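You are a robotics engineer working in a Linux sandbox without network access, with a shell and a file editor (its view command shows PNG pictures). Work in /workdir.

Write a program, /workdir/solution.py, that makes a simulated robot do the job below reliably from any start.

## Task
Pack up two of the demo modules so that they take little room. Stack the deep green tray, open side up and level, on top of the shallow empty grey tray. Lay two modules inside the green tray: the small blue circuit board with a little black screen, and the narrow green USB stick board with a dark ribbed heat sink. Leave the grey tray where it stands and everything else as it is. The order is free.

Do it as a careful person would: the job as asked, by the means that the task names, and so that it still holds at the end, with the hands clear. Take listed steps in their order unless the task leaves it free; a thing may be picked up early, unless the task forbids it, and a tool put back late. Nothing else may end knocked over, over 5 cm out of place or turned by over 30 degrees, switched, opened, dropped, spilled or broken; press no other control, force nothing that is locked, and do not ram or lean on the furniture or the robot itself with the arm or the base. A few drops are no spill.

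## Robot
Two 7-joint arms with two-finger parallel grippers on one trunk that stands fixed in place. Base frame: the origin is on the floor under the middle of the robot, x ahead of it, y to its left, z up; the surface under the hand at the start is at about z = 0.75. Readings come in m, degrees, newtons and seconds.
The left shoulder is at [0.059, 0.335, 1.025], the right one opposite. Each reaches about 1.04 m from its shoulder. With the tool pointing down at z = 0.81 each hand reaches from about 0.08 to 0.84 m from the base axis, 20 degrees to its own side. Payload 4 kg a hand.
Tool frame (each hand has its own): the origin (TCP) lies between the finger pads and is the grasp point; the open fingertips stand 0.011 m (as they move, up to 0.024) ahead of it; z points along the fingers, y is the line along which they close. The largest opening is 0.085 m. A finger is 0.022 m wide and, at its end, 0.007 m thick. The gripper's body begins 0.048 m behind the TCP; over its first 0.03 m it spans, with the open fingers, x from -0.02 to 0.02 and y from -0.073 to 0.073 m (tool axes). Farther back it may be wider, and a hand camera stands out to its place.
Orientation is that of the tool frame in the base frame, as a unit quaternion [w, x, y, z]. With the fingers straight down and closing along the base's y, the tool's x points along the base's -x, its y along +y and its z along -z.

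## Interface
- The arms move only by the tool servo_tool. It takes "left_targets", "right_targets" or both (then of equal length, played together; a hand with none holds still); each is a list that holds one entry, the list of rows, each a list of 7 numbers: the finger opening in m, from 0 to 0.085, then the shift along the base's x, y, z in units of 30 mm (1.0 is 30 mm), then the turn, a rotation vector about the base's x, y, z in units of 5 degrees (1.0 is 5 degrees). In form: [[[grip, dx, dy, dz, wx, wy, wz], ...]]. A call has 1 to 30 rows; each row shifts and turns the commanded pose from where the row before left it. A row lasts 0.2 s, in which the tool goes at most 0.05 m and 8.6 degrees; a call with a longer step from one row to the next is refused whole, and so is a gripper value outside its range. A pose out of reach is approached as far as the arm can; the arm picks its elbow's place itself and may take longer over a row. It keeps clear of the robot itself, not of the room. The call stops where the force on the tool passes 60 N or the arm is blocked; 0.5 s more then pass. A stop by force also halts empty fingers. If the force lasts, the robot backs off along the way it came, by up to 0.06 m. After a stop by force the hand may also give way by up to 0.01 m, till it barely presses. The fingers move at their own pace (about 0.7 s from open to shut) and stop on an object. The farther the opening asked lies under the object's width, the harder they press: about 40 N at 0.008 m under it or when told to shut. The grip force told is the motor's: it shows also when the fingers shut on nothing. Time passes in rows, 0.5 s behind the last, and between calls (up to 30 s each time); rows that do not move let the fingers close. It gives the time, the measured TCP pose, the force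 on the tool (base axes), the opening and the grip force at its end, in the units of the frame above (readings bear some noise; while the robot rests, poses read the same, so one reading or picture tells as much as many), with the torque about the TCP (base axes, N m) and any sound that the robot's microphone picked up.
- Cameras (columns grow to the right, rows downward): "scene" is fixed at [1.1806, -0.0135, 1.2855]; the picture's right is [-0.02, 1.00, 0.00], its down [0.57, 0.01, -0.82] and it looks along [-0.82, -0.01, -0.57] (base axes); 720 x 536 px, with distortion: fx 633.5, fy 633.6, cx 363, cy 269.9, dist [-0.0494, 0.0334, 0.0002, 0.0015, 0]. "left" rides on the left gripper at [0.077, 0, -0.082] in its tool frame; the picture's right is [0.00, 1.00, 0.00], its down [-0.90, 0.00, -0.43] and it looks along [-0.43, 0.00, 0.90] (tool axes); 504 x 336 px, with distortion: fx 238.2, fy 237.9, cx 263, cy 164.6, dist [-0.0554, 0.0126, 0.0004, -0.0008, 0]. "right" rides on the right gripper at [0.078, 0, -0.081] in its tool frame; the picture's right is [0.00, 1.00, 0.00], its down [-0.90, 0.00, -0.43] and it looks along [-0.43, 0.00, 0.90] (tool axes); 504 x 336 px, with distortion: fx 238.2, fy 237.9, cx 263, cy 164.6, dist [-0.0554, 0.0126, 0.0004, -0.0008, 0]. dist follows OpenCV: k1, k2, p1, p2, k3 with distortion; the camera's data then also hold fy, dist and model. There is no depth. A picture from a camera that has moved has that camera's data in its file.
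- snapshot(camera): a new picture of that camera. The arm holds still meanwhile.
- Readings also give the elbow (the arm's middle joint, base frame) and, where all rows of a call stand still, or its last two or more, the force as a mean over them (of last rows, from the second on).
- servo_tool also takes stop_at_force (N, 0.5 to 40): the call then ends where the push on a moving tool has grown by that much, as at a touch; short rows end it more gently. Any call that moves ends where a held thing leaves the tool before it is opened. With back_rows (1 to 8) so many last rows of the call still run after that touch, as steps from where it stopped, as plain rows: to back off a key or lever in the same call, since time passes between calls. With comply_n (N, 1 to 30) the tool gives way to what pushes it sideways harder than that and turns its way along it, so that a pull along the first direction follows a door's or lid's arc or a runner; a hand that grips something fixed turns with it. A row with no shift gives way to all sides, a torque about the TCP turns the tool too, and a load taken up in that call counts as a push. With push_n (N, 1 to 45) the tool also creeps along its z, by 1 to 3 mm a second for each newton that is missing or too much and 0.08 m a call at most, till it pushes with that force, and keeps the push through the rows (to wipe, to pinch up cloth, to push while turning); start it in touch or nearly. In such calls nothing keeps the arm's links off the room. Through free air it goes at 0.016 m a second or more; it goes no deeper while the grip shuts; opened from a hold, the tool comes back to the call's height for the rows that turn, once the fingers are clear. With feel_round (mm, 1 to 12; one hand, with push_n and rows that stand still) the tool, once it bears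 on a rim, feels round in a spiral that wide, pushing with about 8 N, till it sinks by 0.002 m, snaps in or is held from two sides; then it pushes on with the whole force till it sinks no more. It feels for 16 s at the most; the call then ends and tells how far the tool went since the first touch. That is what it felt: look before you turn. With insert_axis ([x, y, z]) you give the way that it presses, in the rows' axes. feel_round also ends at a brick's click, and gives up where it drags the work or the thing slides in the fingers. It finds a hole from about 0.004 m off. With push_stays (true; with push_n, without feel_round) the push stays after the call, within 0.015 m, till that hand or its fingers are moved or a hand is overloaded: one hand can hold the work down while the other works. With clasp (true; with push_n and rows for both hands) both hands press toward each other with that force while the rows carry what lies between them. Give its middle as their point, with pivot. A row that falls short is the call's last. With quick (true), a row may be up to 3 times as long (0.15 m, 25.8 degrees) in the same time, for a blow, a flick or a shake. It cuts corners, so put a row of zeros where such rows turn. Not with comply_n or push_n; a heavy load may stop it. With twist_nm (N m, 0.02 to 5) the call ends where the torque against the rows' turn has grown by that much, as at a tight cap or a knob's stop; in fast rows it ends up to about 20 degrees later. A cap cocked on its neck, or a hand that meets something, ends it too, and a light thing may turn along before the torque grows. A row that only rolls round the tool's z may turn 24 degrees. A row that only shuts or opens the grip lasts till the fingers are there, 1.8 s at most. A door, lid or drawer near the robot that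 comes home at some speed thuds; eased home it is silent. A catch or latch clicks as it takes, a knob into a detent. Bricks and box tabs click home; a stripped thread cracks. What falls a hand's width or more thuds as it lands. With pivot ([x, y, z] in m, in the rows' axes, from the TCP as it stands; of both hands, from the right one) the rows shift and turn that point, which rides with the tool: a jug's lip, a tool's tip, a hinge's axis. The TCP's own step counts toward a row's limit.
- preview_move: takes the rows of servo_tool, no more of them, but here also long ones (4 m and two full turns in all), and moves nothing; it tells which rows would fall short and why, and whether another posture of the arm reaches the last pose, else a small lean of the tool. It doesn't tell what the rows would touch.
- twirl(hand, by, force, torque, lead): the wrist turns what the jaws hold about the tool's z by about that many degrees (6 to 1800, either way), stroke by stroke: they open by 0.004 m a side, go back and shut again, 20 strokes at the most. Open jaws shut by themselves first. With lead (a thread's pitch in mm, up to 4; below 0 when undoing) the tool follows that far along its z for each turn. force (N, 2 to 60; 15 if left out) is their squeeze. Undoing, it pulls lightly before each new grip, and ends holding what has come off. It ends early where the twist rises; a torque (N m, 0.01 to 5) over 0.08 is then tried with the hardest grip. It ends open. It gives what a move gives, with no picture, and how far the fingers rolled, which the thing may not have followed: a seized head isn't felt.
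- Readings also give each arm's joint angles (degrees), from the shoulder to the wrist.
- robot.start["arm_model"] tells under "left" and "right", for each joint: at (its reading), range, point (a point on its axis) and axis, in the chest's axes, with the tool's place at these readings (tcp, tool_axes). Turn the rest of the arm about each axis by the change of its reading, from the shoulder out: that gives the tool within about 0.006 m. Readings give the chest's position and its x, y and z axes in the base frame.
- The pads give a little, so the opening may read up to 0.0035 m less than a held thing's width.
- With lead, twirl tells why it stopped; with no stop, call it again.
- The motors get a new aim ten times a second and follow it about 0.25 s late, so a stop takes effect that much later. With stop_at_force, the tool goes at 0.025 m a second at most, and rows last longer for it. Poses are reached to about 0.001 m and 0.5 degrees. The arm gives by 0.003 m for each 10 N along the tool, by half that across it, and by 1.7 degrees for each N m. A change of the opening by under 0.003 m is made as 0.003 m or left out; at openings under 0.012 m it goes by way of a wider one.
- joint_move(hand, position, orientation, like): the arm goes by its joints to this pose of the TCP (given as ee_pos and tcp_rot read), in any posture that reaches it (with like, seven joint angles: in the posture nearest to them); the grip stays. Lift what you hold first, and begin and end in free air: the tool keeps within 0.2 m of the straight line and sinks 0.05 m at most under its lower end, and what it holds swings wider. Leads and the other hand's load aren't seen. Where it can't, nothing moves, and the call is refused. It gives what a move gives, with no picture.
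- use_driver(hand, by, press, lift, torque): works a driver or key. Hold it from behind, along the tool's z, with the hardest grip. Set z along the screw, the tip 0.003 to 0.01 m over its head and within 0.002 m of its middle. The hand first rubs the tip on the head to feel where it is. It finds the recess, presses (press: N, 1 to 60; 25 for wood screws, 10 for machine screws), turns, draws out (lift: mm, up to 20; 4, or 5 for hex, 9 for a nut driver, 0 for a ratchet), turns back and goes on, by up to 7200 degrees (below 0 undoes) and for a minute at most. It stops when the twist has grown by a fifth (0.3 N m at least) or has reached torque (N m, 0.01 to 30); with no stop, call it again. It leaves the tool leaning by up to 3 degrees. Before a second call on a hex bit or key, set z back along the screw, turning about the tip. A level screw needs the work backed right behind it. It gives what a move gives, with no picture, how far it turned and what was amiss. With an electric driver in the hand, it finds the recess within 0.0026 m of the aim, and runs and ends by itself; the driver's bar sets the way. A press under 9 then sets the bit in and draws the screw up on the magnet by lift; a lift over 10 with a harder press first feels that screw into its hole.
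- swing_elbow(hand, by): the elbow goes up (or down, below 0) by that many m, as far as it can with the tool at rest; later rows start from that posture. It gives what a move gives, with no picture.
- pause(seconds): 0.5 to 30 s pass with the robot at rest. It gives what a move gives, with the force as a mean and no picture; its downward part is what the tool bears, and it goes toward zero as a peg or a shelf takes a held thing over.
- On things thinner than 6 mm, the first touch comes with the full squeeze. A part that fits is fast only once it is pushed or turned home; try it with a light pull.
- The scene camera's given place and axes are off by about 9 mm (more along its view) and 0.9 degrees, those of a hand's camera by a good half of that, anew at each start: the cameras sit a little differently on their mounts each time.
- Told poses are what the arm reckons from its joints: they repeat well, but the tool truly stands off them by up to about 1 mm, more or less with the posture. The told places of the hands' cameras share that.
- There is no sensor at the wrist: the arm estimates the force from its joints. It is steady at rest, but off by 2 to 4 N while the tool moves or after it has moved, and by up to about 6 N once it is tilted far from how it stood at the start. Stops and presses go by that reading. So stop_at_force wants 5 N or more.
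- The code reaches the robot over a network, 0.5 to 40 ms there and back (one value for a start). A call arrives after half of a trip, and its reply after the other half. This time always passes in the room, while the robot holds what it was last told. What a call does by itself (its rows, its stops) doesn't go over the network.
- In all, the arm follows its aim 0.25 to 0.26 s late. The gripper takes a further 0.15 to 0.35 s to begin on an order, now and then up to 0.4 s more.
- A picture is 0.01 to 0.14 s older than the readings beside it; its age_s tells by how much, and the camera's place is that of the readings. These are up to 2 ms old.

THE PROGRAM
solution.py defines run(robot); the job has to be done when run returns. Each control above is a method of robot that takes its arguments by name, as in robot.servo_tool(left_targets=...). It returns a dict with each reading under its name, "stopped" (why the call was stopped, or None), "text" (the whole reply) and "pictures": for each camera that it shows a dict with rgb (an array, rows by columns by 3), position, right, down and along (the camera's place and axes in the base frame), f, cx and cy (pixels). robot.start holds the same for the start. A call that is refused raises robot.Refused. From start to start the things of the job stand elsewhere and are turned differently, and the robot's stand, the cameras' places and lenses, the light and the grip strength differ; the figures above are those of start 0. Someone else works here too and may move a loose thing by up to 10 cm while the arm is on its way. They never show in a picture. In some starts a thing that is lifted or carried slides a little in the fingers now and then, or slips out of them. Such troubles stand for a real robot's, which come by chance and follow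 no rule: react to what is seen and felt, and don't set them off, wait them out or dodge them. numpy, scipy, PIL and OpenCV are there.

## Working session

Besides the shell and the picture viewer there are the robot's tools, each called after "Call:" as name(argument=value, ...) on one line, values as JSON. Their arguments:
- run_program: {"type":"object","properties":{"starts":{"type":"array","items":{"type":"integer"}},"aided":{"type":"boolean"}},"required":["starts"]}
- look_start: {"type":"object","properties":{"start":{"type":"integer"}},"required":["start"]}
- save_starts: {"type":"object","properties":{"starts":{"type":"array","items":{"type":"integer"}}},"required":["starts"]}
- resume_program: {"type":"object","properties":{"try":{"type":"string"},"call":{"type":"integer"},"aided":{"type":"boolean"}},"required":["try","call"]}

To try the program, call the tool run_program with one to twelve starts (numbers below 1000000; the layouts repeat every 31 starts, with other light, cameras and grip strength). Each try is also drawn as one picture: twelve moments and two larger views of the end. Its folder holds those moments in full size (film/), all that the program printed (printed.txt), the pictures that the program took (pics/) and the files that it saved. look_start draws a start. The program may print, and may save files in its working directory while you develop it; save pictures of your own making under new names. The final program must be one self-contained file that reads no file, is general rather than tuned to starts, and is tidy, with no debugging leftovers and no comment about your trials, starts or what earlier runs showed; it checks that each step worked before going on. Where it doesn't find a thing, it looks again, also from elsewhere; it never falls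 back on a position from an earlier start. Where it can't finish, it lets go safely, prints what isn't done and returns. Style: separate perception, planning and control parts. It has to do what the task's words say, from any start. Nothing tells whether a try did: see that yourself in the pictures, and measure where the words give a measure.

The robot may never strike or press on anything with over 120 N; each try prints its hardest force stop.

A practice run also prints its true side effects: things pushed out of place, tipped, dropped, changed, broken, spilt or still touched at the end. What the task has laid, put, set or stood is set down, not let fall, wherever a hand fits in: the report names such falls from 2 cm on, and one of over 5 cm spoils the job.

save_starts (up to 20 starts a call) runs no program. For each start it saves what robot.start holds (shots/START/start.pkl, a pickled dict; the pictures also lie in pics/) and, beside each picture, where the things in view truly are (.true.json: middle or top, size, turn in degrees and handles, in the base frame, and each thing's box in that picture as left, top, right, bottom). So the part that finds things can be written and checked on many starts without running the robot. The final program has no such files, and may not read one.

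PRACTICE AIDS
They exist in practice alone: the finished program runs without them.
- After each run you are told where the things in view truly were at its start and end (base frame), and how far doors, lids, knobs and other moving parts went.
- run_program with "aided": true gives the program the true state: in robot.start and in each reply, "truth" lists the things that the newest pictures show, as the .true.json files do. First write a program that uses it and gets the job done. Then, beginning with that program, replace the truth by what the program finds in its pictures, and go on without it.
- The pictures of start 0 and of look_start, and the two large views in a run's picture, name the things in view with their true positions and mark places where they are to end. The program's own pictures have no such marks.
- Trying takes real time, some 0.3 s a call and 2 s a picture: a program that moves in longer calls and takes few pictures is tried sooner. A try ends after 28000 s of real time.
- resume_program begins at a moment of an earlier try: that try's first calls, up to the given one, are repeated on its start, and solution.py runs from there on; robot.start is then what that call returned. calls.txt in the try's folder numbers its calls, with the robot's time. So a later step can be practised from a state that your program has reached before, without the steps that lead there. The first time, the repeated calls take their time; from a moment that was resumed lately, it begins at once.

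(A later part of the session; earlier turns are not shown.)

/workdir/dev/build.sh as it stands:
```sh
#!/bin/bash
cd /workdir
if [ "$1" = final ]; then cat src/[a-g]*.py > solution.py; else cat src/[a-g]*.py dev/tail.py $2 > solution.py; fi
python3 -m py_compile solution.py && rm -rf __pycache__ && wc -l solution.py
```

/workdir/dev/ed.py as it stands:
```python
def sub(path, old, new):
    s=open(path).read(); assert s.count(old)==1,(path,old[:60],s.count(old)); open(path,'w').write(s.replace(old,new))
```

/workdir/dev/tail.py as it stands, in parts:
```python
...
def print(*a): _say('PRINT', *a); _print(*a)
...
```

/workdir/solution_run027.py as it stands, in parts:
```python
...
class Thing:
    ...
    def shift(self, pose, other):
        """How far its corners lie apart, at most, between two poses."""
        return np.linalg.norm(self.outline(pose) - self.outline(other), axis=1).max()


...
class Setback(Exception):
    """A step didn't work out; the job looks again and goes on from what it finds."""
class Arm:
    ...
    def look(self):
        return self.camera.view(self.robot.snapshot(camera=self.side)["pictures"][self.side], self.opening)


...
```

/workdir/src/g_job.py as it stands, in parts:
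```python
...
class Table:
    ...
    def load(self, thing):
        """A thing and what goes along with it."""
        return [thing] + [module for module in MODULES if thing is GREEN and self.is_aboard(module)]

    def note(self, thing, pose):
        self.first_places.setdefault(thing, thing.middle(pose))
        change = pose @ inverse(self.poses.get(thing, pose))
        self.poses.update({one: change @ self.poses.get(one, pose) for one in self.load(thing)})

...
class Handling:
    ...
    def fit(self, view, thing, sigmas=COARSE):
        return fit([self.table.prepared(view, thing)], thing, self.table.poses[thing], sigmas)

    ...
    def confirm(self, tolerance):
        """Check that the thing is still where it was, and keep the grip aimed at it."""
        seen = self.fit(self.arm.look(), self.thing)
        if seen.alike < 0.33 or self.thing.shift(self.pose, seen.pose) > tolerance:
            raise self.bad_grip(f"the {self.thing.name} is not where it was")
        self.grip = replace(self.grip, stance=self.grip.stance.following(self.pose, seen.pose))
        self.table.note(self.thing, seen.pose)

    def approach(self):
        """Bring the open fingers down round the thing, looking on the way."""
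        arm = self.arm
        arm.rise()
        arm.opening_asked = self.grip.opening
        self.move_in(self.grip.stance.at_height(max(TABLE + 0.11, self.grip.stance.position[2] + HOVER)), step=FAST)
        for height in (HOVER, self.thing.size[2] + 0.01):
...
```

```bash
cd /workdir; cat > /tmp/e.py <<'E'
exec(open('dev/ed.py').read())
sub('src/g_job.py','''        """Check that the thing is still where it was, and keep the grip aimed at it."""
        seen = self.fit(self.arm.look(), self.thing)
''','''        """Check that the thing and its load are still where they were, and keep the grip aimed at it."""
        view = self.arm.look()
        seen = self.fit(view, self.thing)
''')
sub('src/g_job.py','''        self.table.note(self.thing, seen.pose)

    def approach(self):
''','''        self.table.note(self.thing, seen.pose)
        for module in self.table.load(self.thing)[1:]:
            seen = self.fit(view, module)
            if seen.share > 0.5 and (seen.explained < 0 or module.shift(self.table.poses[module], seen.pose) > 0.015):
                raise Setback(f"the {module.name} has moved in the tray")

    def approach(self):
''')
E
python3 /tmp/e.py; awk 'length>120' src/*.py; dev/build.sh dev
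```

```text
1814 solution.py
```

Call:
run_program(starts=[121,122,123,124,125,126,127,128,129,130])

```text
start 121: the program ran to its end; ended at 443 s after 408 calls; force stops 0; side effects: none; picture: runs/029_start121/film.png
truly, at the start (base frame, m): green dice tray middle [0.717, 0.04, 0.764], turned 84.0 degrees; grey plate tray middle [0.642, -0.247, 0.756], turned -127.0 degrees; blue signer board middle [0.973, 0.238, 0.759], turned -71.0 degrees; green dice tray top [0.717, 0.04, 0.752], turned 174.0 degrees; green stick miner middle [0.669, 0.208, 0.758], turned 0.0 degrees; laminated guide board middle [0.857, 0.33, 0.752], turned 180.0 degrees; black touchscreen wallet middle [0.866, -0.137, 0.756], turned -169.0 degrees; round power plug middle [0.859, -0.235, 0.755], turned 90.0 degrees; orange opening pick middle [0.877, -0.104, 0.751], turned 176.0 degrees; clear usb dongle middle [0.908, -0.077, 0.755], turned 68.0 degrees
truly, at the end (base frame, m): green dice tray middle [0.644, -0.244, 0.776], turned 53.0 degrees; grey plate tray middle [0.642, -0.247, 0.756], turned -127.0 degrees; blue signer board middle [0.645, -0.271, 0.772], turned -126.0 degrees; green dice tray top [0.644, -0.244, 0.764], turned 143.0 degrees; green stick miner middle [0.634, -0.213, 0.772], turned 141.0 degrees; spray bottle trigger middle [0.56, -0.738, 0.975], turned to -0.0 degrees (shut 0.0, open 20.0); spray bottle middle [0.56, -0.775, 0.885], turned -90.0 degrees
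truly, parts that move: spray bottle trigger turns from 0 (shut) to 20 (open) degrees: -0 at the start, -0 to -0 on the way, -0 at the end; centre punch tip slides from 0 (shut) to 12 (open) mm: -0 at the start, -0 to -0 on the way, -0 at the end; cased miner fan turns from 0 (shut) to 360 (open) degrees: 0 at the start, 0 to 0 on the way, 0 at the end; touchscreen wallet side button slides from 0 (shut) to 0 (open) mm: -0 at the start, -0 to -0 on the way, -0 at the end; signer select button slides from 0 (shut) to 0 (open) mm: -0 at the start, -0 to -0 on the way, -0 at the end; bare miner board fan turns from 0 (shut) to 360 (open) degrees: 0 at the start, 0 to 0 on the way, 0 at the end; signer c key slides from 0 (shut) to 0 (open) mm: -0 at the start, -0 to -0 on the way, -0 at the end; signer b key slides from 0 (shut) to 0 (open) mm: -0 at the start, -0 to -0 on the way, -0 at the end
Setback: the blue board slipped out of the fingers.
Setback: the USB stick board has moved in the tray.
Setback: the USB stick board has moved in the tray.
Setback: the USB stick board has moved in the tray.
Setback: the USB stick board has moved in the tray.
Setback: the USB stick board has moved in the tray.
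Done: both modules lie in the green tray, which stands on the grey tray.

start 122: the program ran to its end; ended at 280 s after 249 calls; force stops 0; side effects: none; picture: runs/029_start122/film.png
truly, at the start (base frame, m): green dice tray middle [0.552, 0.03, 0.764], turned 80.0 degrees; grey plate tray middle [0.644, -0.163, 0.756], turned -14.0 degrees; blue signer board middle [0.846, 0.084, 0.759], turned -8.0 degrees; green dice tray top [0.552, 0.03, 0.752], turned 170.0 degrees; green stick miner middle [0.669, 0.158, 0.758], turned 0.0 degrees; touchscreen wallet side button middle [0.831, -0.157, 0.757], slid to -0.0 (shut 0.0, open 0.0); black touchscreen wallet middle [0.866, -0.187, 0.756], turned -169.0 degrees; round power plug middle [0.86, -0.285, 0.755], turned 90.0 degrees
truly, at the end (base frame, m): green dice tray middle [0.646, -0.165, 0.776], turned 77.0 degrees; grey plate tray middle [0.644, -0.163, 0.756], turned -14.0 degrees; blue signer board middle [0.671, -0.145, 0.772], turned -13.0 degrees; green dice tray top [0.646, -0.165, 0.764], turned 167.0 degrees; green stick miner middle [0.65, -0.192, 0.772], turned 75.0 degrees
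truly, parts that move: touchscreen wallet side button slides from 0 (shut) to 0 (open) mm: -0 at the start, -0 to -0 on the way, -0 at the end; cased miner fan turns from 0 (shut) to 360 (open) degrees: 0 at the start, 0 to 0 on the way, 0 at the end; signer select button slides from 0 (shut) to 0 (open) mm: -0 at the start, -0 to -0 on the way, -0 at the end; cased miner reset button slides from 0 (shut) to 1 (open) mm: -0 at the start, -0 to -0 on the way, -0 at the end; cased miner page button slides from 0 (shut) to 1 (open) mm: -0 at the start, -0 to -0 on the way, -0 at the end; signer b key slides from 0 (shut) to 0 (open) mm: -0 at the start, -0 to -0 on the way, -0 at the end; signer a key slides from 0 (shut) to 0 (open) mm: -0 at the start, -0 to -0 on the way, -0 at the end; signer c key slides from 0 (shut) to 0 (open) mm: -0 at the start, -0 to -0 on the way, -0 at the end
Setback: the USB stick board is not where it was.
Setback: the USB stick board slipped out of the fingers.
Done: both modules lie in the green tray, which stands on the grey tray.

start 123: the program ran to its end; ended at 219 s after 189 calls; force stops 0; side effects: none; picture: runs/029_start123/film.png
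truly, at the start (base frame, m): green dice tray middle [0.578, 0.316, 0.764], turned 84.0 degrees; grey plate tray middle [0.827, 0.14, 0.756], turned -172.0 degrees; blue signer board middle [0.721, 0.663, 0.759], turned -123.0 degrees; green dice tray top [0.578, 0.316, 0.752], turned 174.0 degrees; green stick miner middle [0.397, 0.621, 0.758], turned 45.0 degrees; laminated guide board middle [0.443, 0.84, 0.752], turned -135.0 degrees; grey signer memory card middle [0.737, 0.687, 0.755], turned 147.0 degrees; cased miner middle [0.709, 0.763, 0.772], turned -120.0 degrees; cased miner fan middle [0.719, 0.782, 0.784], turned to 0.0 degrees (shut 0.0, open 360.0)
truly, at the end (base frame, m): green dice tray middle [0.829, 0.139, 0.776], turned 8.0 degrees; blue signer board middle [0.806, 0.117, 0.772], turned 98.0 degrees; green dice tray top [0.829, 0.139, 0.764], turned 98.0 degrees; green stick miner middle [0.852, 0.156, 0.772], turned 7.0 degrees
truly, parts that move: cased miner fan turns from 0 (shut) to 360 (open) degrees: 0 at the start, 0 to 0 on the way, 0 at the end; wallet on key slides from 0 (shut) to 1 (open) mm: -0 at the start, -0 to -0 on the way, -0 at the end; touchscreen wallet side button slides from 0 (shut) to 0 (open) mm: -0 at the start, -0 to -0 on the way, -0 at the end; wallet ok key slides from 0 (shut) to 1 (open) mm: -0 at the start, -0 to -0 on the way, -0 at the end; wallet f key slides from 0 (shut) to 1 (open) mm: -0 at the start, -0 to -0 on the way, -0 at the end; signer select button slides from 0 (shut) to 0 (open) mm: -0 at the start, -0 to -0 on the way, -0 at the end; cased miner reset button slides from 0 (shut) to 1 (open) mm: -0 at the start, -0 to -0 on the way, -0 at the end; cased miner page button slides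 from 0 (shut) to 1 (open) mm: -0 at the start, -0 to -0 on the way, -0 at the end
Done: both modules lie in the green tray, which stands on the grey tray.

start 124: the program ran to its end; ended at 209 s after 173 calls; force stops 0; side effects: none; picture: runs/029_start124/film.png
truly, at the start (base frame, m): green dice tray middle [0.593, 0.003, 0.764], turned -175.0 degrees; grey plate tray middle [0.524, -0.145, 0.756], turned -90.0 degrees; blue signer board middle [0.765, -0.095, 0.759], turned -98.0 degrees; green dice tray top [0.593, 0.003, 0.752], turned -85.0 degrees; green stick miner middle [0.619, 0.158, 0.758], turned 0.0 degrees; laminated guide board middle [0.807, 0.28, 0.752], turned 180.0 degrees; black touchscreen wallet middle [0.816, -0.187, 0.756], turned -169.0 degrees; round power plug middle [0.809, -0.285, 0.755], turned 90.0 degrees; orange opening pick middle [0.827, -0.154, 0.751], turned 176.0 degrees
truly, at the end (base frame, m): green dice tray middle [0.529, -0.146, 0.776], turned 179.0 degrees; blue signer board middle [0.555, -0.165, 0.772], turned -92.0 degrees; green dice tray top [0.529, -0.146, 0.764], turned -91.0 degrees; green stick miner middle [0.506, -0.133, 0.772], turned -1.0 degrees; signer select button middle [0.554, -0.188, 0.782], slid to -0.0 (shut 0.0, open 0.0); signer c key middle [0.549, -0.141, 0.78], slid to -0.0 (shut 0.0, open 0.0); signer b key middle [0.556, -0.141, 0.78], slid to -0.0 (shut 0.0, open 0.0); signer a key middle [0.562, -0.142, 0.78], slid to -0.0 (shut 0.0, open 0.0)
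truly, parts that move: signer select button slides from 0 (shut) to 0 (open) mm: -0 at the start, -0 to -0 on the way, -0 at the end; touchscreen wallet side button slides from 0 (shut) to 0 (open) mm: -0 at the start, -0 to -0 on the way, -0 at the end; wallet on key slides from 0 (shut) to 1 (open) mm: -0 at the start, -0 to -0 on the way, -0 at the end; wallet ok key slides from 0 (shut) to 1 (open) mm: -0 at the start, -0 to -0 on the way, -0 at the end; wallet down key slides from 0 (shut) to 1 (open) mm: -0 at the start, -0 to -0 on the way, -0 at the end; wallet f key slides from 0 (shut) to 1 (open) mm: -0 at the start, -0 to -0 on the way, -0 at the end; cased miner reset button slides from 0 (shut) to 1 (open) mm: -0 at the start, -0 to -0 on the way, -0 at the end; cased miner page button slides from 0 (shut) to 1 (open) mm: -0 at the start, -0 to -0 on the way, -0 at the end
Done: both modules lie in the green tray, which stands on the grey tray.

start 125: the program ran to its end; ended at 212 s after 177 calls; force stops 0; side effects: none; picture: runs/029_start125/film.png
truly, at the start (base frame, m): green dice tray middle [0.642, -0.027, 0.764], turned 55.0 degrees; grey plate tray middle [0.602, -0.355, 0.756], turned -21.0 degrees; blue signer board middle [0.866, -0.063, 0.759], turned 16.0 degrees; green dice tray top [0.642, -0.027, 0.752], turned 145.0 degrees; green stick miner middle [0.669, 0.158, 0.758], turned 0.0 degrees; laminated guide board middle [0.857, 0.28, 0.752], turned 180.0 degrees
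truly, at the end (base frame, m): green dice tray middle [0.602, -0.352, 0.776], turned 69.0 degrees; grey plate tray middle [0.602, -0.355, 0.756], turned -21.0 degrees; blue signer board middle [0.633, -0.341, 0.772], turned 69.0 degrees; green dice tray top [0.602, -0.352, 0.764], turned 159.0 degrees; green stick miner middle [0.571, -0.349, 0.772], turned -22.0 degrees; grey signer memory card middle [0.623, -0.368, 0.768], turned -21.0 degrees
truly, parts that move: wallet down key slides from 0 (shut) to 1 (open) mm: -0 at the start, -0 to -0 on the way, -0 at the end; wallet ok key slides from 0 (shut) to 1 (open) mm: -0 at the start, -0 to -0 on the way, -0 at the end; wallet on key slides from 0 (shut) to 1 (open) mm: -0 at the start, -0 to -0 on the way, -0 at the end; wallet up key slides from 0 (shut) to 1 (open) mm: -0 at the start, -0 to -0 on the way, -0 at the end; cased miner fan turns from 0 (shut) to 360 (open) degrees: 0 at the start, 0 to 0 on the way, 0 at the end; touchscreen wallet side button slides from 0 (shut) to 0 (open) mm: -0 at the start, -0 to -0 on the way, -0 at the end; wallet f key slides from 0 (shut) to 1 (open) mm: -0 at the start, -0 to -0 on the way, -0 at the end; signer select button slides from 0 (shut) to 0 (open) mm: -0 at the start, -0 to -0 on the way, -0 at the end
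Done: both modules lie in the green tray, which stands on the grey tray.

start 126: the program ran to its end; ended at 228 s after 189 calls; force stops 0; side effects: none; picture: runs/029_start126/film.png
truly, at the start (base frame, m): green dice tray middle [0.571, -0.083, 0.764], turned 27.0 degrees; grey plate tray middle [0.58, -0.326, 0.756], turned 165.0 degrees; blue signer board middle [0.838, 0.097, 0.759], turned -76.0 degrees; green dice tray top [0.571, -0.083, 0.752], turned 117.0 degrees; green stick miner middle [0.669, 0.258, 0.758], turned 0.0 degrees; grey signer memory card middle [0.831, 0.125, 0.755], turned -166.0 degrees; touchscreen wallet side button middle [0.831, -0.057, 0.757], slid to -0.0 (shut 0.0, open 0.0); spray bottle trigger middle [0.56, -0.688, 0.975], turned to -0.0 degrees (shut 0.0, open 20.0)
truly, at the end (base frame, m): green dice tray middle [0.581, -0.324, 0.776], turned 75.0 degrees; blue signer board middle [0.566, -0.301, 0.772], turned -16.0 degrees; green dice tray top [0.581, -0.324, 0.764], turned 165.0 degrees; green stick miner middle [0.584, -0.353, 0.772], turned 75.0 degrees; spray bottle trigger middle [0.56, -0.688, 0.975], turned to -0.0 degrees (shut 0.0, open 20.0); signer select button middle [0.588, -0.307, 0.782], slid to -0.0 (shut 0.0, open 0.0); spray bottle middle [0.56, -0.725, 0.885], turned -90.0 degrees
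truly, parts that move: touchscreen wallet side button slides from 0 (shut) to 0 (open) mm: -0 at the start, -0 to -0 on the way, -0 at the end; spray bottle trigger turns from 0 (shut) to 20 (open) degrees: -0 at the start, -0 to -0 on the way, -0 at the end; wallet on key slides from 0 (shut) to 1 (open) mm: -0 at the start, -0 to -0 on the way, -0 at the end; cased miner fan turns from 0 (shut) to 360 (open) degrees: 0 at the start, 0 to 0 on the way, 0 at the end; wallet ok key slides from 0 (shut) to 1 (open) mm: -0 at the start, -0 to -0 on the way, -0 at the end; signer select button slides from 0 (shut) to 0 (open) mm: -0 at the start, -0 to -0 on the way, -0 at the end; cased miner reset button slides from 0 (shut) to 1 (open) mm: -0 at the start, -0 to -0 on the way, -0 at the end; cased miner page button slides from 0 (shut) to 1 (open) mm: -0 at the start, -0 to -0 on the way, -0 at the end
Done: both modules lie in the green tray, which stands on the grey tray.

start 127: the program ran to its end; ended at 272 s after 221 calls; force stops 0; side effects: none; picture: runs/029_start127/film.png
truly, at the start (base frame, m): green dice tray middle [0.612, 0.006, 0.764], turned 79.0 degrees; grey plate tray middle [0.497, -0.218, 0.756], turned -120.0 degrees; blue signer board middle [0.76, 0.024, 0.759], turned 84.0 degrees; green dice tray top [0.612, 0.006, 0.752], turned 169.0 degrees; green stick miner middle [0.619, 0.208, 0.758], turned 0.0 degrees; round power plug middle [0.81, -0.235, 0.755], turned 90.0 degrees; black touchscreen wallet middle [0.816, -0.137, 0.756], turned -169.0 degrees; laminated guide board middle [0.807, 0.33, 0.752], turned 180.0 degrees; chip card reader middle [0.8, -0.516, 0.771], turned -180.0 degrees
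truly, at the end (base frame, m): green dice tray middle [0.497, -0.216, 0.776], turned 58.0 degrees; grey plate tray middle [0.497, -0.218, 0.756], turned -119.0 degrees; blue signer board middle [0.529, -0.211, 0.772], turned 58.0 degrees; green dice tray top [0.497, -0.216, 0.764], turned 148.0 degrees; green stick miner middle [0.469, -0.207, 0.772], turned 149.0 degrees; grey signer memory card middle [0.514, -0.235, 0.768], turned -32.0 degrees; spray bottle middle [0.51, -0.775, 0.885], turned -90.0 degrees
truly, parts that move: centre punch tip slides from 0 (shut) to 12 (open) mm: -0 at the start, -0 to -0 on the way, -0 at the end; cased miner fan turns from 0 (shut) to 360 (open) degrees: 0 at the start, 0 to 0 on the way, 0 at the end; signer select button slides from 0 (shut) to 0 (open) mm: -0 at the start, -0 to -0 on the way, -0 at the end; touchscreen wallet side button slides from 0 (shut) to 0 (open) mm: -0 at the start, -0 to -0 on the way, -0 at the end; cased miner reset button slides from 0 (shut) to 1 (open) mm: -0 at the start, -0 to -0 on the way, -0 at the end; cased miner page button slides from 0 (shut) to 1 (open) mm: -0 at the start, -0 to -0 on the way, -0 at the end; signer b key slides from 0 (shut) to 0 (open) mm: -0 at the start, -0 to -0 on the way, -0 at the end; signer c key slides from 0 (shut) to 0 (open) mm: -0 at the start, -0 to -0 on the way, -0 at the end
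Setback: the USB stick board slipped out of the fingers.
Done: both modules lie in the green tray, which stands on the grey tray.

start 128: the program ran to its end; ended at 289 s after 255 calls; force stops 0; side effects: none; picture: runs/029_start128/film.png
truly, at the start (base frame, m): green dice tray middle [0.585, 0.0, 0.764], turned 5.0 degrees; grey plate tray middle [0.713, -0.29, 0.756], turned -48.0 degrees; blue signer board middle [0.822, 0.137, 0.759], turned -173.0 degrees; green dice tray top [0.585, 0.0, 0.752], turned 95.0 degrees; green stick miner middle [0.669, 0.158, 0.758], turned 0.0 degrees; laminated guide board middle [0.857, 0.28, 0.752], turned 180.0 degrees; black touchscreen wallet middle [0.866, -0.187, 0.756], turned -169.0 degrees; round power plug middle [0.859, -0.285, 0.755], turned 90.0 degrees; orange opening pick middle [0.877, -0.154, 0.751], turned 176.0 degrees
truly, at the end (base frame, m): green dice tray middle [0.714, -0.29, 0.776], turned -48.0 degrees; blue signer board middle [0.708, -0.323, 0.772], turned 132.0 degrees; green dice tray top [0.714, -0.29, 0.764], turned 42.0 degrees; green stick miner middle [0.74, -0.28, 0.772], turned 42.0 degrees
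truly, parts that move: centre punch tip slides from 0 (shut) to 12 (open) mm: -0 at the start, -0 to -0 on the way, -0 at the end; cased miner fan turns from 0 (shut) to 360 (open) degrees: 0 at the start, 0 to 0 on the way, 0 at the end; signer select button slides from 0 (shut) to 0 (open) mm: -0 at the start, -0 to -0 on the way, -0 at the end; bare miner board fan turns from 0 (shut) to 360 (open) degrees: 0 at the start, 0 to 0 on the way, 0 at the end; touchscreen wallet side button slides from 0 (shut) to 0 (open) mm: -0 at the start, -0 to -0 on the way, -0 at the end; signer b key slides from 0 (shut) to 0 (open) mm: -0 at the start, -0 to -0 on the way, -0 at the end; signer a key slides from 0 (shut) to 0 (open) mm: -0 at the start, -0 to -0 on the way, -0 at the end; signer c key slides from 0 (shut) to 0 (open) mm: -0 at the start, -0 to -0 on the way, -0 at the end
Setback: the USB stick board is not where it was.
Setback: the USB stick board slipped out of the fingers.
Done: both modules lie in the green tray, which stands on the grey tray.

start 129: the program ran to its end; ended at 529 s after 462 calls; force stops 0; side effects: none; picture: runs/029_start129/film.png
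truly, at the start (base frame, m): green dice tray middle [0.568, 0.023, 0.764], turned 172.0 degrees; grey plate tray middle [0.567, -0.218, 0.756], turned -138.0 degrees; blue signer board middle [0.855, 0.208, 0.759], turned 165.0 degrees; green dice tray top [0.568, 0.023, 0.752], turned -98.0 degrees; green stick miner middle [0.669, 0.258, 0.758], turned 0.0 degrees
truly, at the end (base frame, m): green dice tray middle [0.568, -0.218, 0.776], turned -137.0 degrees; grey plate tray middle [0.567, -0.218, 0.756], turned -138.0 degrees; blue signer board middle [0.764, 0.153, 0.758], turned 146.0 degrees; green dice tray top [0.568, -0.218, 0.764], turned -47.0 degrees; green stick miner middle [0.554, -0.192, 0.772], turned -50.0 degrees; spray bottle middle [0.56, -0.725, 0.885], turned -90.0 degrees
truly, parts that move: cased miner fan turns from 0 (shut) to 360 (open) degrees: 0 at the start, 0 to 0 on the way, 0 at the end; signer select button slides from 0 (shut) to 0 (open) mm: -0 at the start, -0 to -0 on the way, -0 at the end; touchscreen wallet side button slides from 0 (shut) to 0 (open) mm: -0 at the start, -0 to -0 on the way, -0 at the end; cased miner reset button slides from 0 (shut) to 1 (open) mm: -0 at the start, -0 to -0 on the way, -0 at the end; cased miner page button slides from 0 (shut) to 1 (open) mm: -0 at the start, -0 to -0 on the way, -0 at the end; signer b key slides from 0 (shut) to 0 (open) mm: -0 at the start, -0 to -0 on the way, -0 at the end; signer c key slides from 0 (shut) to 0 (open) mm: -0 at the start, -0 to -0 on the way, -0 at the end; signer a key slides from 0 (shut) to 0 (open) mm: -0 at the start, -0 to -0 on the way, -0 at the end
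Setback: the blue board slipped out of the fingers.
Setback: the blue board slipped out of the fingers.
Setback: the blue board slipped out of the fingers.
Setback: the arm fell short.
Setback: the arm fell short.
Setback: the blue board slipped out of the fingers.
Setback: the arm fell short.
Setback: the arm fell short.
Not done: the blue board is not in the green tray.

start 130: the program ran to its end; ended at 224 s after 188 calls; force stops 0; side effects: none; picture: runs/029_start130/film.png
truly, at the start (base frame, m): green dice tray middle [0.657, 0.086, 0.764], turned 128.0 degrees; grey plate tray middle [0.711, -0.216, 0.756], turned -119.0 degrees; blue signer board middle [0.864, 0.099, 0.759], turned 102.0 degrees; green dice tray top [0.657, 0.086, 0.752], turned -142.0 degrees; green stick miner middle [0.719, 0.258, 0.758], turned 0.0 degrees; round power plug middle [0.909, -0.185, 0.755], turned 90.0 degrees; black touchscreen wallet middle [0.916, -0.087, 0.756], turned -169.0 degrees; grey signer memory card middle [0.87, 0.071, 0.755], turned 12.0 degrees
truly, at the end (base frame, m): green dice tray middle [0.715, -0.215, 0.776], turned 150.0 degrees; grey plate tray middle [0.711, -0.216, 0.756], turned -119.0 degrees; blue signer board middle [0.742, -0.207, 0.772], turned 150.0 degrees; green dice tray top [0.715, -0.215, 0.764], turned -120.0 degrees; green stick miner middle [0.685, -0.225, 0.772], turned -122.0 degrees; spray bottle middle [0.61, -0.725, 0.885], turned -90.0 degrees
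truly, parts that move: cased miner fan turns from 0 (shut) to 360 (open) degrees: 0 at the start, 0 to 0 on the way, 0 at the end; signer select button slides from 0 (shut) to 0 (open) mm: -0 at the start, -0 to -0 on the way, -0 at the end; touchscreen wallet side button slides from 0 (shut) to 0 (open) mm: -0 at the start, -0 to -0 on the way, -0 at the end; cased miner reset button slides from 0 (shut) to 1 (open) mm: -0 at the start, -0 to -0 on the way, -0 at the end; cased miner page button slides from 0 (shut) to 1 (open) mm: -0 at the start, -0 to -0 on the way, -0 at the end; signer b key slides from 0 (shut) to 0 (open) mm: -0 at the start, -0 to -0 on the way, -0 at the end; signer a key slides from 0 (shut) to 0 (open) mm: -0 at the start, -0 to -0 on the way, -0 at the end; signer c key slides from 0 (shut) to 0 (open) mm: -0 at the start, -0 to -0 on the way, -0 at the end
Done: both modules lie in the green tray, which stands on the grey tray.
```

```bash
cd /workdir; grep -v "measure\|fit confirm\|fit has_supp\|slide board 0\|slide stick 0\|slide green 0" runs/029_start129/log.txt | cut -c1-210 | head -120
```

```text
  2  11.5  inspect green (565 28 764)
  4  17.0  calibrate 2 True (-1 2 -4) 
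 16  25.9 TRANSFER board
 16  25.9  inspect board (857 225 758)
 27  51.1    reply None ['left hand out of reach, approached as far as the arm can: row 2 (row 2: joint 1 at its end (1 is at the shoulder); short by 0.004 m and 0.0 degrees)']
 28  51.1  grip left (849 210 779) h345 t20 w29 o47 sq0 gap20 
 35  60.1   lowered 0.0 F[0.2, 0.0, -0.7] 
 38  62.2   fingers 19 -> 29.1 
 39  62.2    fit close board q0.83 s0.90 d3 (854 207 758) y166 l0
 39  62.2  route 8 level 37 to (574 -3 783) h350 t20 
 42  66.2   fingers 19 -> 19.2 
 44  68.0   fingers 40 -> 40.3 
 45  69.5 PRINT Setback: the blue board slipped out of the fingers.
 45  69.5  inspect green (566 25 764)
 57  78.1 TRANSFER board
 57  78.1  inspect board (855 206 760)
 68 102.1    reply None ['left hand out of reach, approached as far as the arm can: row 2 (row 2: joint 1 at its end (1 is at the shoulder); short by 0.005 m and 0.0 degrees)']
 69 102.1  grip left (846 209 779) h342 t20 w29 o47 sq0 gap20 
 76 110.5   lowered 0.0 F[-1.1, 0.3, -0.2] 
 79 112.6   fingers 19 -> 29.1 
 80 112.6    fit close board q0.82 s0.90 d2 (851 205 758) y162 l0
 80 112.6  route 8 level 37 to (579 49 781) h352 t20 
 87 120.1   fingers 19 -> 18.9 
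 89 122.0   fingers 40 -> 40.0 
 90 123.4 PRINT Setback: the blue board slipped out of the fingers.
 90 123.4  inspect green (566 24 764)
102 131.4 TRANSFER board
102 131.4  inspect board (787 174 758)
114 145.4  grip left (786 175 778) h339 t10 w29 o47 sq0 gap20 
121 153.9   lowered 0.0 F[0.0, 0.2, -0.4] 
124 155.8   fingers 19 -> 29.1 
125 155.8    fit close board q0.91 s0.88 d0 (789 173 758) y159 l0
125 155.8  route 6 level 37 to (586 48 780) h-8 t10 
130 161.4   fingers 19 -> 19.2 
132 163.3   fingers 40 -> 40.0 
133 164.6 PRINT Setback: the blue board slipped out of the fingers.
133 164.6  inspect green (566 24 764)
145 172.4 TRANSFER board
145 172.4  inspect board (754 151 758)
157 188.2  grip left (753 153 778) h331 t5 w29 o47 sq0 gap20 
158 192.5    reply None ['left hand out of reach, approached as far as the arm can: row 3 (row 3: joint 1 at its end (1 is at the shoulder); short by 0.006 m and 3.0 degrees)']
163 195.9    reply FELL left (-2 -3 5) 2 [174.0, -81.3, 95.0, 44.5, 81.6, 86.0, -11.5] 
 t: 195.9 | left_ee_pos: [0.7517, 0.1484, 0.8083] | left_tcp_rot: [0.015, 0.971, -0.232, 0.058] | left_ft_force: [-0.1, -0.1, -0.6] | left_torque: [-0.06, 0.02, 0.1] | left_opening: 0.0472 | left_finger_force: 
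163 195.9 PRINT Setback: the arm fell short.
163 195.9  inspect green (566 24 764)
176 205.4 TRANSFER board
176 205.4  inspect board (753 151 758)
188 219.6  grip left (750 154 779) h331 t20 w29 o47 sq0 gap20 
195 229.2   lowered 0.0 F[-1.3, 0.0, -0.7] 
198 231.2   fingers 19 -> 29.1 
199 231.2    fit close board q0.92 s0.90 d1 (756 151 758) y152 l0
199 231.2  route 6 level 37 to (577 -3 781) h351 t20 
205 237.8    slide board 2 (690 93 793) y159 l0
205 237.8  route 4 level 37 to (577 -3 783) h351 t20 
212 245.2    reply None ['left hand out of reach, approached as far as the arm can: row 2 (row 2: joint 1 at its end (1 is at the shoulder); short by 0.015 m and 1.0 degrees)']
212 245.2    reply FELL left (23 20 0) 4 [175.3, -78.5, 92.3, 90.1, 97.7, 82.2, -75.1] 
 t: 245.2 | left_ee_pos: [0.6, 0.0167, 0.818] | left_tcp_rot: [0.018, 0.98, -0.099, 0.172] | left_ft_force: [-0.9, -0.5, -1.4] | left_torque: [0.01, -0.04, 0.16] | left_opening: 0.0285 | left_finger_force: 28.6
214 246.6   fingers 19 -> 28.5 
216 254.6    reply stopped in row 11 (left hand): the force on the tool changed by as much as was asked; the commanded pose now lies on the row's line, as far along as the tool got ["stopped in row 11 (left han
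216 254.6   lowered 6.1 F[-1.7, 0.5, -0.2] 
219 257.4   fingers 40 -> 40.3 
220 259.9 PRINT Setback: the arm fell short.
220 259.9  inspect green (566 25 764)
232 267.8 TRANSFER board
232 267.8  inspect board (753 153 758)
244 280.0  grip left (748 157 779) h332 t35 w29 o47 sq0 gap20 
251 289.1   lowered 0.0 F[-0.6, -0.6, -0.4] 
254 291.2   fingers 19 -> 29.1 
255 291.2    fit close board q0.88 s0.88 d1 (755 153 758) y152 l0
255 291.2  route 6 level 37 to (581 41 780) h-8 t35 
258 295.8   fingers 19 -> 18.9 
260 297.6   fingers 40 -> 39.7 
261 298.9 PRINT Setback: the blue board slipped out of the fingers.
261 298.9  inspect green (566 25 764)
273 308.4 TRANSFER board
273 308.4  inspect board (762 153 760)
285 323.9  grip left (762 155 778) h316 t5 w29 o51 sq7 gap20 
286 328.1    reply None ['left hand out of reach, approached as far as the arm can: row 5 (row 5: joint 1 at its end (1 is at the shoulder); short by 0.009 m and 6.0 degrees)']
286 328.1    reply FELL left (-3 -5 7) 6 [175.7, -77.8, 91.5, 37.5, 80.7, 91.1, 4.6] 
 t: 328.1 | left_ee_pos: [0.7588, 0.15, 0.8674] | left_tcp_rot: [0.023, 0.942, -0.328, 0.063] | left_ft_force: [-0.9, -0.7, -0.2] | left_torque: [0.11, -0.11, 0.09] | left_opening: 0.0512 | left_finger_force: 0
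286 328.1 PRINT Setback: the arm fell short.
286 328.1  inspect green (566 25 764)
298 336.7 TRANSFER stick
298 336.7  inspect stick (667 279 758)
310 353.5  grip left (668 242 777) h270 t0 w26 o44 sq0 gap20 
317 363.5   lowered 0.0 F[-0.3, -1.1, 0.9] 
320 365.6   fingers 16 -> 25.6 
321 365.6    fit close stick q0.34 s0.68 d4 (669 259 758) y95 l0
321 365.6  route 6 level 37 to (589 12 779) h262 t0 
330 375.8    reply None ['left hand out of reach, approached as far as the arm can: row 3 (row 3: joint 1 at its end (1 is at the shoulder); short by 0.011 m and 1.0 degrees)']
330 375.8    reply FELL left (3 9 -0) 4 [175.3, -80.5, 90.4, 69.1, 81.2, 92.6, 31.4] 
 t: 375.8 | left_ee_pos: [0.6084, 0.0667, 0.8135] | left_tcp_rot: [0.0, -0.669, 0.744, -0.003] | left_ft_force: [-0.5, 0.9, -0.7] | left_torque: [-0.08, -0.04, -0.05] | left_opening: 0.0256 | left_finger_force:
332 377.3   fingers 16 -> 25.6 
334 384.1   lowered 0.0 F[-0.9, -0.4, 4.3] 
337 387.3   fingers 37 -> 37.1 
338 389.2 PRINT Setback: the arm fell short.
338 389.2  inspect green (566 24 764)
350 397.4 TRANSFER stick
350 397.4  inspect stick (668 260 759)
362 415.6  grip left (668 242 777) h90 t0 w26 o44 sq0 gap20 
369 426.5   lowered 0.0 F[-0.3, -0.1, 0.3] 
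372 429.4   fingers 16 -> 24.8 
373 429.4    fit close stick q0.89 s0.72 d2 (669 261 759) y92 l0
373 429.4  route 8 level 37 to (562 53 781) h350 t0 
390 447.3   lowered 0.0 F[-1.5, 1.4, 5.2] 
393 450.1   fingers 37 -> 37.6 
394 451.8  inspect green (566 25 764)
406 459.7 TRANSFER green
406 459.7  inspect grey (571 -207 756)
409 475.4  calibrate 2 True (-4 4 5) 
421 483.6  grip right (556 -48 781) h352 t0 w3 o25 sq0 gap20 
428 494.3   lowered 0.0 F[-1.5, 1.5, -0.2] 
431 496.3   fingers 0 -> 1.9 
432 496.3    fit close green q0.97 s0.45 d1 (568 23 764) y82 l0
432 496.3  route 6 level 32 to (619 -271 795) h43 t0 
445 509.8   lowered 0.0 F[-0.7, 1.4, -0.1] 
448 512.5   fingers 22 -> 22.1 
449 514.1  inspect green (568 -218 777)
462 529.4 PRINT Not done: the blue board is not in the green tray.
462 529.4 END pics 189
```

```bash
cd /workdir; sed -n '/TRANSFER green/,$p' runs/029_start121/log.txt | grep "confirm\|PRINT\|grip\|6 stick" | cut -c1-130 | head -50
```

```text
200 233.4  grip right (643 47 781) h84 t0 w3 o25 sq0 gap7 
203 240.9    fit confirm green q0.95 s0.67 d4 (717 41 764) y85 l0
203 240.9    fit confirm board q0.84 s0.91 d0 (733 19 760) y-94 l0
203 240.9    fit confirm stick q0.87 s0.81 d1 (693 62 761) y-99 l0
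205 242.3    fit confirm green q0.94 s0.55 d0 (717 41 764) y85 l0
205 242.3    fit confirm board q0.87 s0.89 d1 (734 19 760) y-94 l0
205 242.3    fit confirm stick q0.80 s0.79 d1 (694 62 761) y-98 l0
208 246.0    fit confirm green q0.91 s0.32 d0 (718 41 764) y85 l0
208 246.0    fit confirm board q0.34 s0.78 d1 (734 19 760) y-93 l0
208 246.0    fit confirm stick q0.61 s0.76 d16 (701 62 761) y-87 l0
208 246.0 PRINT Setback: the USB stick board has moved in the tray.
221 255.9    measure 6 stick q0.96 s0.85 (692 61 761) y-98 l0
233 267.7  grip right (643 48 781) h84 t0 w3 o25 sq0 gap7 
236 273.8    fit confirm green q0.95 s0.67 d2 (718 41 764) y85 l0
236 273.8    fit confirm board q0.85 s0.91 d1 (734 19 760) y-94 l0
236 273.8    fit confirm stick q0.87 s0.80 d1 (693 62 761) y-99 l0
238 275.1    fit confirm green q0.95 s0.55 d1 (717 41 764) y85 l0
238 275.1    fit confirm board q0.87 s0.89 d1 (734 19 760) y-94 l0
238 275.1    fit confirm stick q0.80 s0.79 d1 (693 62 761) y-98 l0
241 278.8    fit confirm green q0.91 s0.32 d1 (718 41 764) y85 l0
241 278.8    fit confirm board q0.32 s0.78 d1 (734 19 760) y-94 l0
241 278.8    fit confirm stick q0.62 s0.76 d16 (700 62 761) y-87 l0
241 278.8 PRINT Setback: the USB stick board has moved in the tray.
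254 288.6    measure 6 stick q0.96 s0.85 (693 62 761) y-98 l0
266 299.8  grip right (644 48 781) h84 t0 w3 o25 sq0 gap7 
269 305.9    fit confirm green q0.95 s0.67 d2 (717 41 764) y85 l0
269 305.9    fit confirm board q0.85 s0.91 d1 (734 19 760) y-95 l0
269 305.9    fit confirm stick q0.87 s0.81 d1 (693 62 761) y-99 l0
271 307.2    fit confirm green q0.94 s0.56 d0 (717 41 764) y84 l0
271 307.2    fit confirm board q0.86 s0.88 d1 (733 19 760) y-94 l0
271 307.2    fit confirm stick q0.82 s0.78 d1 (693 62 761) y-98 l0
274 310.9    fit confirm green q0.91 s0.32 d1 (718 41 764) y85 l0
274 310.9    fit confirm board q0.30 s0.78 d1 (734 19 760) y-93 l0
274 310.9    fit confirm stick q0.60 s0.75 d16 (701 62 761) y-86 l0
274 310.9 PRINT Setback: the USB stick board has moved in the tray.
287 320.9    measure 6 stick q0.96 s0.85 (693 62 761) y-99 l0
299 332.2  grip right (644 48 781) h84 t0 w3 o25 sq0 gap7 
302 338.4    fit confirm green q0.95 s0.66 d2 (717 41 764) y85 l0
302 338.4    fit confirm board q0.86 s0.91 d1 (734 19 760) y-94 l0
302 338.4    fit confirm stick q0.87 s0.81 d1 (693 62 761) y-99 l0
304 339.7    fit confirm green q0.94 s0.56 d1 (718 41 764) y84 l0
304 339.7    fit confirm board q0.85 s0.88 d1 (734 19 760) y-95 l0
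304 339.7    fit confirm stick q0.82 s0.78 d1 (693 62 761) y-98 l0
307 343.4    fit confirm green q0.91 s0.31 d1 (718 41 764) y85 l0
307 343.4    fit confirm board q0.32 s0.77 d1 (734 19 760) y-93 l0
307 343.4    fit confirm stick q0.63 s0.75 d16 (701 62 761) y-87 l0
307 343.4 PRINT Setback: the USB stick board has moved in the tray.
320 353.2    measure 6 stick q0.96 s0.85 (693 62 761) y-99 l0
332 364.7  grip right (644 48 781) h84 t0 w3 o25 sq0 gap7 
335 370.9    fit confirm green q0.95 s0.66 d1 (717 41 764) y84 l0
```

```bash
cd /workdir; python3 - <<'E'
import pickle,glob,numpy as np
L=pickle.load(open('runs/029_start129/log.pkl','rb'))
last=None
for e in L['views']:
    j=np.array(e['joints'])
    if e['side']=='left' and e['n']<200 and (last is None or np.abs(j-last)[:3].max()>14):
        print(e['n'],(e['tool'][:3,3]*1000).round().astype(int),j.round().astype(int)); last=j
s=pickle.load(open(glob.glob('shots/*/start.pkl')[0],'rb'))
for side in ('left','right'): print(side,s['arm_model'][side]['range'],np.round(s['arm_model'][side]['axis'][0],2))
E
```

```text
4 [648 348 867] [151 -42 140  96  47  37 -36]
6 [547  38 902] [175 -41 126  99  52  44 -41]
18 [837 227 896] [171 -69 117  39  63  72 -19]
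47 [547  35 902] [167 -58  99  99  76  66 -55]
59 [832 210 897] [171 -73 105  39  75  76 -21]
92 [547  36 901] [167 -67  88  99  84  77 -57]
119 [784 176 804] [173 -83  94  41  84  83 -12]
135 [547  36 901] [167 -68  87  99  85  78 -58]
196 [751 154 778] [162 -84  95  70  90  69 -24]
left [[-175.0, 175.0], [-126.0, 126.0], [-175.0, 175.0], [2.0, 145.0], [-175.0, 175.0], [-117.0, 117.0], [-175.0, 175.0]] [ 0.  0. -1.]
right [[-175.0, 175.0], [-126.0, 126.0], [-175.0, 175.0], [2.0, 145.0], [-175.0, 175.0], [-117.0, 117.0], [-175.0, 175.0]] [0. 0. 1.]
```

```bash
cd /workdir; python3 - <<'E'
import pickle,glob,numpy as np
rows=[];allj={'left':[],'right':[]}
for f in sorted(glob.glob('runs/01[6-9]*/log.pkl')+glob.glob('runs/02*/log.pkl')):
    try: V=pickle.load(open(f,'rb'))['views']
    except Exception: continue
    if not V or 'joints' not in V[0]: continue
    for side in ('left','right'):
        J=np.array([e['joints'] for e in V if e['side']==side])
        if len(J):
            allj[side].append(J)
            t=open(f[:-3]+'txt').read()
            if np.abs(J[:,0]).max()>120 or 'FELL '+side in t: print(f[5:-8],side,J.min(0).round().astype(int),J.max(0).round().astype(int),t.count('FELL '+side),t.count('at its end'))
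for side in allj:
    J=np.concatenate(allj[side]); print(side,len(allj[side]),len(J)); print(np.percentile(J,[0.1,1,5,50,95,99,99.9],axis=0).round().astype(int))
E
grep -ho "joint [0-9] at its end" runs/0[12]*/log.txt | sort | uniq -c
```

```text
023_start4 right [-30  -1 -34  34 -29  25 -50] [ 53  76  47 116  18  86 109] 4 0
024_start4 left [ -1  26 -33  27   2  29 -46] [ 32  72  -4 105  31  82  58] 1 0
029_start129 left [ 134  -88   81   31   47   37 -129] [176 -33 140 113 110  95  44] 4 9
left 50 3359
[[ -53  -85  -77   22  -49  -29 -127]
 [ -28  -78  -52   27  -33    2  -89]
 [ -10    0  -38   32  -16   26  -56]
 [  14   41  -16   82   18   42  -10]
 [  61   72   54  108   46   77   63]
 [ 171   81  103  116   86   85   78]
 [ 175   87  124  125  100  101   90]]
right 49 2743
[[-103   -8  -85   26  -51  -32 -111]
 [ -39   10  -56   29  -43   20  -84]
 [ -26   20  -47   38  -17   24  -49]
 [   7   38  -20   89   18   40  -14]
 [  30   69   11  116   46   72   48]
 [  47   77   45  125   49   84   64]
 [  60   82   58  134   64   94   84]]
      9 joint 1 at its end
      2 joint 6 at its end
      1 joint 7 at its end
```

Call:
save_starts(starts=[129,5,36,160,191])

```text
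shots/129: start.pkl, pics/000_scene.true.json, pics/000_right.true.json, pics/000_left.true.json
shots/5: start.pkl, pics/000_scene.true.json, pics/000_right.true.json, pics/000_left.true.json
shots/36: start.pkl, pics/000_scene.true.json, pics/000_right.true.json, pics/000_left.true.json
shots/160: start.pkl, pics/000_scene.true.json, pics/000_right.true.json, pics/000_left.true.json
shots/191: start.pkl, pics/000_scene.true.json, pics/000_right.true.json, pics/000_left.true.json
```

```bash
cd /workdir; python3 - <<'E'
import pickle,glob,numpy as np
R=[]
for f in sorted(glob.glob('shots/*/start.pkl'),key=lambda f:int(f.split('/')[1])):
    s=pickle.load(open(f,'rb')); n=int(f.split('/')[1])
    R.append((n,s['left_joint angles'],s['right_joint angles']))
    if n in (129,5,36,160,191): print(n,s['left_ee_pos'],s['left_joint angles'],s['right_ee_pos'],s['right_joint angles'])
print(len(R))
for k in (1,2):
    J=np.array([r[k] for r in R]); print(J.min(0),J.max(0),np.median(J,0))
E
sed -n 1,8p runs/029_start129/calls.txt
```

```text
5 [0.5294, 0.3367, 0.9801] [28.7, 29.4, 46.6, 88.1, -22.0, 71.9, -159.0] [0.5087, -0.1909, 1.0031] [-13.4, 32.6, -51.0, 82.8, 25.5, 76.8, 141.0]
36 [0.5012, 0.2099, 0.9834] [-12.2, 29.3, -42.6, 87.9, 20.5, 70.8, 146.5] [0.4408, -0.1332, 1.06] [-0.7, 21.0, -40.4, 83.4, 13.6, 80.4, 139.9]
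129 [0.4674, 0.2777, 1.0573] [136.1, -45.4, 80.8, 89.5, 45.1, 96.9, 127.7] [0.4483, -0.1023, 1.0534] [8.9, 22.8, -32.3, 80.3, 12.1, 80.3, 138.8]
160 [0.4721, 0.2694, 1.0542] [-30.7, 24.6, -58.6, 86.0, 21.2, 81.2, 151.2] [0.5154, -0.172, 0.9647] [-6.8, 34.0, -43.0, 84.8, 23.9, 70.6, 140.8]
191 [0.4945, 0.2252, 1.0247] [-21.8, 30.4, -57.3, 84.4, 25.7, 79.2, 143.3] [0.5085, -0.1918, 0.9956] [-12.9, 32.5, -49.6, 83.8, 25.0, 75.3, 141.3]
35
[ -35.9  -45.4  -73.9   71.1  -22.    68.8 -159.6] [136.1  45.5  80.8  91.8  45.1  96.9 154.4] [-17.4  31.9 -50.7  83.5  25.2  79.1 143.6]
[ -43.9   21.   -83.9   70.6  -25.6   70.1 -153.1] [ 49.5  46.2  51.4  92.2  41.9  88.7 150.6] [-12.6  33.2 -48.4  82.9  24.1  78.3 141.6]
1 5.8 s servo_tool
2 11.5 s servo_tool
3 17.0 s servo_tool
4 17.0 s snapshot
5 19.8 s servo_tool
6 19.9 s snapshot
7 21.3 s servo_tool
8 21.3 s snapshot
```

Call:
save_starts(starts=[200,201,202,203,204,205,206,207,208,209,210,211,212,213,214,215,216,217,218,219])

```text
shots/200: start.pkl, pics/000_scene.true.json, pics/000_right.true.json, pics/000_left.true.json
shots/201: start.pkl, pics/000_scene.true.json, pics/000_right.true.json, pics/000_left.true.json
shots/202: start.pkl, pics/000_scene.true.json, pics/000_right.true.json, pics/000_left.true.json
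shots/203: start.pkl, pics/000_scene.true.json, pics/000_right.true.json, pics/000_left.true.json
shots/204: start.pkl, pics/000_scene.true.json, pics/000_right.true.json, pics/000_left.true.json
shots/205: start.pkl, pics/000_scene.true.json, pics/000_right.true.json, pics/000_left.true.json
shots/206: start.pkl, pics/000_scene.true.json, pics/000_right.true.json, pics/000_left.true.json
shots/207: start.pkl, pics/000_scene.true.json, pics/000_right.true.json, pics/000_left.true.json
shots/208: start.pkl, pics/000_scene.true.json, pics/000_right.true.json, pics/000_left.true.json
shots/209: start.pkl, pics/000_scene.true.json, pics/000_right.true.json, pics/000_left.true.json
shots/210: start.pkl, pics/000_scene.true.json, pics/000_right.true.json, pics/000_left.true.json
shots/211: start.pkl, pics/000_scene.true.json, pics/000_right.true.json, pics/000_left.true.json
shots/212: start.pkl, pics/000_scene.true.json, pics/000_right.true.json, pics/000_left.true.json
shots/213: start.pkl, pics/000_scene.true.json, pics/000_right.true.json, pics/000_left.true.json
shots/214: start.pkl, pics/000_scene.true.json, pics/000_right.true.json, pics/000_left.true.json
shots/215: start.pkl, pics/000_scene.true.json, pics/000_right.true.json, pics/000_left.true.json
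shots/216: start.pkl, pics/000_scene.true.json, pics/000_right.true.json, pics/000_left.true.json
shots/217: start.pkl, pics/000_scene.true.json, pics/000_right.true.json, pics/000_left.true.json
shots/218: start.pkl, pics/000_scene.true.json, pics/000_right.true.json, pics/000_left.true.json
shots/219: start.pkl, pics/000_scene.true.json, pics/000_right.true.json, pics/000_left.true.json
```

Call:
save_starts(starts=[220,221,222,223,224,225,226,227,228,229,230,231,232,233,234,235,236,237,238,239])

```text
shots/220: start.pkl, pics/000_scene.true.json, pics/000_right.true.json, pics/000_left.true.json
shots/221: start.pkl, pics/000_scene.true.json, pics/000_right.true.json, pics/000_left.true.json
shots/222: start.pkl, pics/000_scene.true.json, pics/000_right.true.json, pics/000_left.true.json
shots/223: start.pkl, pics/000_scene.true.json, pics/000_right.true.json, pics/000_left.true.json
shots/224: start.pkl, pics/000_scene.true.json, pics/000_right.true.json, pics/000_left.true.json
shots/225: start.pkl, pics/000_scene.true.json, pics/000_right.true.json, pics/000_left.true.json
shots/226: start.pkl, pics/000_scene.true.json, pics/000_right.true.json, pics/000_left.true.json
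shots/227: start.pkl, pics/000_scene.true.json, pics/000_right.true.json, pics/000_left.true.json
shots/228: start.pkl, pics/000_scene.true.json, pics/000_right.true.json, pics/000_left.true.json
shots/229: start.pkl, pics/000_scene.true.json, pics/000_right.true.json, pics/000_left.true.json
shots/230: start.pkl, pics/000_scene.true.json, pics/000_right.true.json, pics/000_left.true.json
shots/231: start.pkl, pics/000_scene.true.json, pics/000_right.true.json, pics/000_left.true.json
shots/232: start.pkl, pics/000_scene.true.json, pics/000_right.true.json, pics/000_left.true.json
shots/233: start.pkl, pics/000_scene.true.json, pics/000_right.true.json, pics/000_left.true.json
shots/234: start.pkl, pics/000_scene.true.json, pics/000_right.true.json, pics/000_left.true.json
shots/235: start.pkl, pics/000_scene.true.json, pics/000_right.true.json, pics/000_left.true.json
shots/236: start.pkl, pics/000_scene.true.json, pics/000_right.true.json, pics/000_left.true.json
shots/237: start.pkl, pics/000_scene.true.json, pics/000_right.true.json, pics/000_left.true.json
shots/238: start.pkl, pics/000_scene.true.json, pics/000_right.true.json, pics/000_left.true.json
shots/239: start.pkl, pics/000_scene.true.json, pics/000_right.true.json, pics/000_left.true.json
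```

Call:
save_starts(starts=[240,241,242,243,244,245,246,247,248,249,250,251,252,253,254,255,256,257,258,259])

```text
shots/240: start.pkl, pics/000_scene.true.json, pics/000_right.true.json, pics/000_left.true.json
shots/241: start.pkl, pics/000_scene.true.json, pics/000_right.true.json, pics/000_left.true.json
shots/242: start.pkl, pics/000_scene.true.json, pics/000_right.true.json, pics/000_left.true.json
shots/243: start.pkl, pics/000_scene.true.json, pics/000_right.true.json, pics/000_left.true.json
shots/244: start.pkl, pics/000_scene.true.json, pics/000_right.true.json, pics/000_left.true.json
shots/245: start.pkl, pics/000_scene.true.json, pics/000_right.true.json, pics/000_left.true.json
shots/246: start.pkl, pics/000_scene.true.json, pics/000_right.true.json, pics/000_left.true.json
shots/247: start.pkl, pics/000_scene.true.json, pics/000_right.true.json, pics/000_left.true.json
shots/248: start.pkl, pics/000_scene.true.json, pics/000_right.true.json, pics/000_left.true.json
shots/249: start.pkl, pics/000_scene.true.json, pics/000_right.true.json, pics/000_left.true.json
shots/250: start.pkl, pics/000_scene.true.json, pics/000_right.true.json, pics/000_left.true.json
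shots/251: start.pkl, pics/000_scene.true.json, pics/000_right.true.json, pics/000_left.true.json
shots/252: start.pkl, pics/000_scene.true.json, pics/000_right.true.json, pics/000_left.true.json
shots/253: start.pkl, pics/000_scene.true.json, pics/000_right.true.json, pics/000_left.true.json
shots/254: start.pkl, pics/000_scene.true.json, pics/000_right.true.json, pics/000_left.true.json
shots/255: start.pkl, pics/000_scene.true.json, pics/000_right.true.json, pics/000_left.true.json
shots/256: start.pkl, pics/000_scene.true.json, pics/000_right.true.json, pics/000_left.true.json
shots/257: start.pkl, pics/000_scene.true.json, pics/000_right.true.json, pics/000_left.true.json
shots/258: start.pkl, pics/000_scene.true.json, pics/000_right.true.json, pics/000_left.true.json
shots/259: start.pkl, pics/000_scene.true.json, pics/000_right.true.json, pics/000_left.true.json
```

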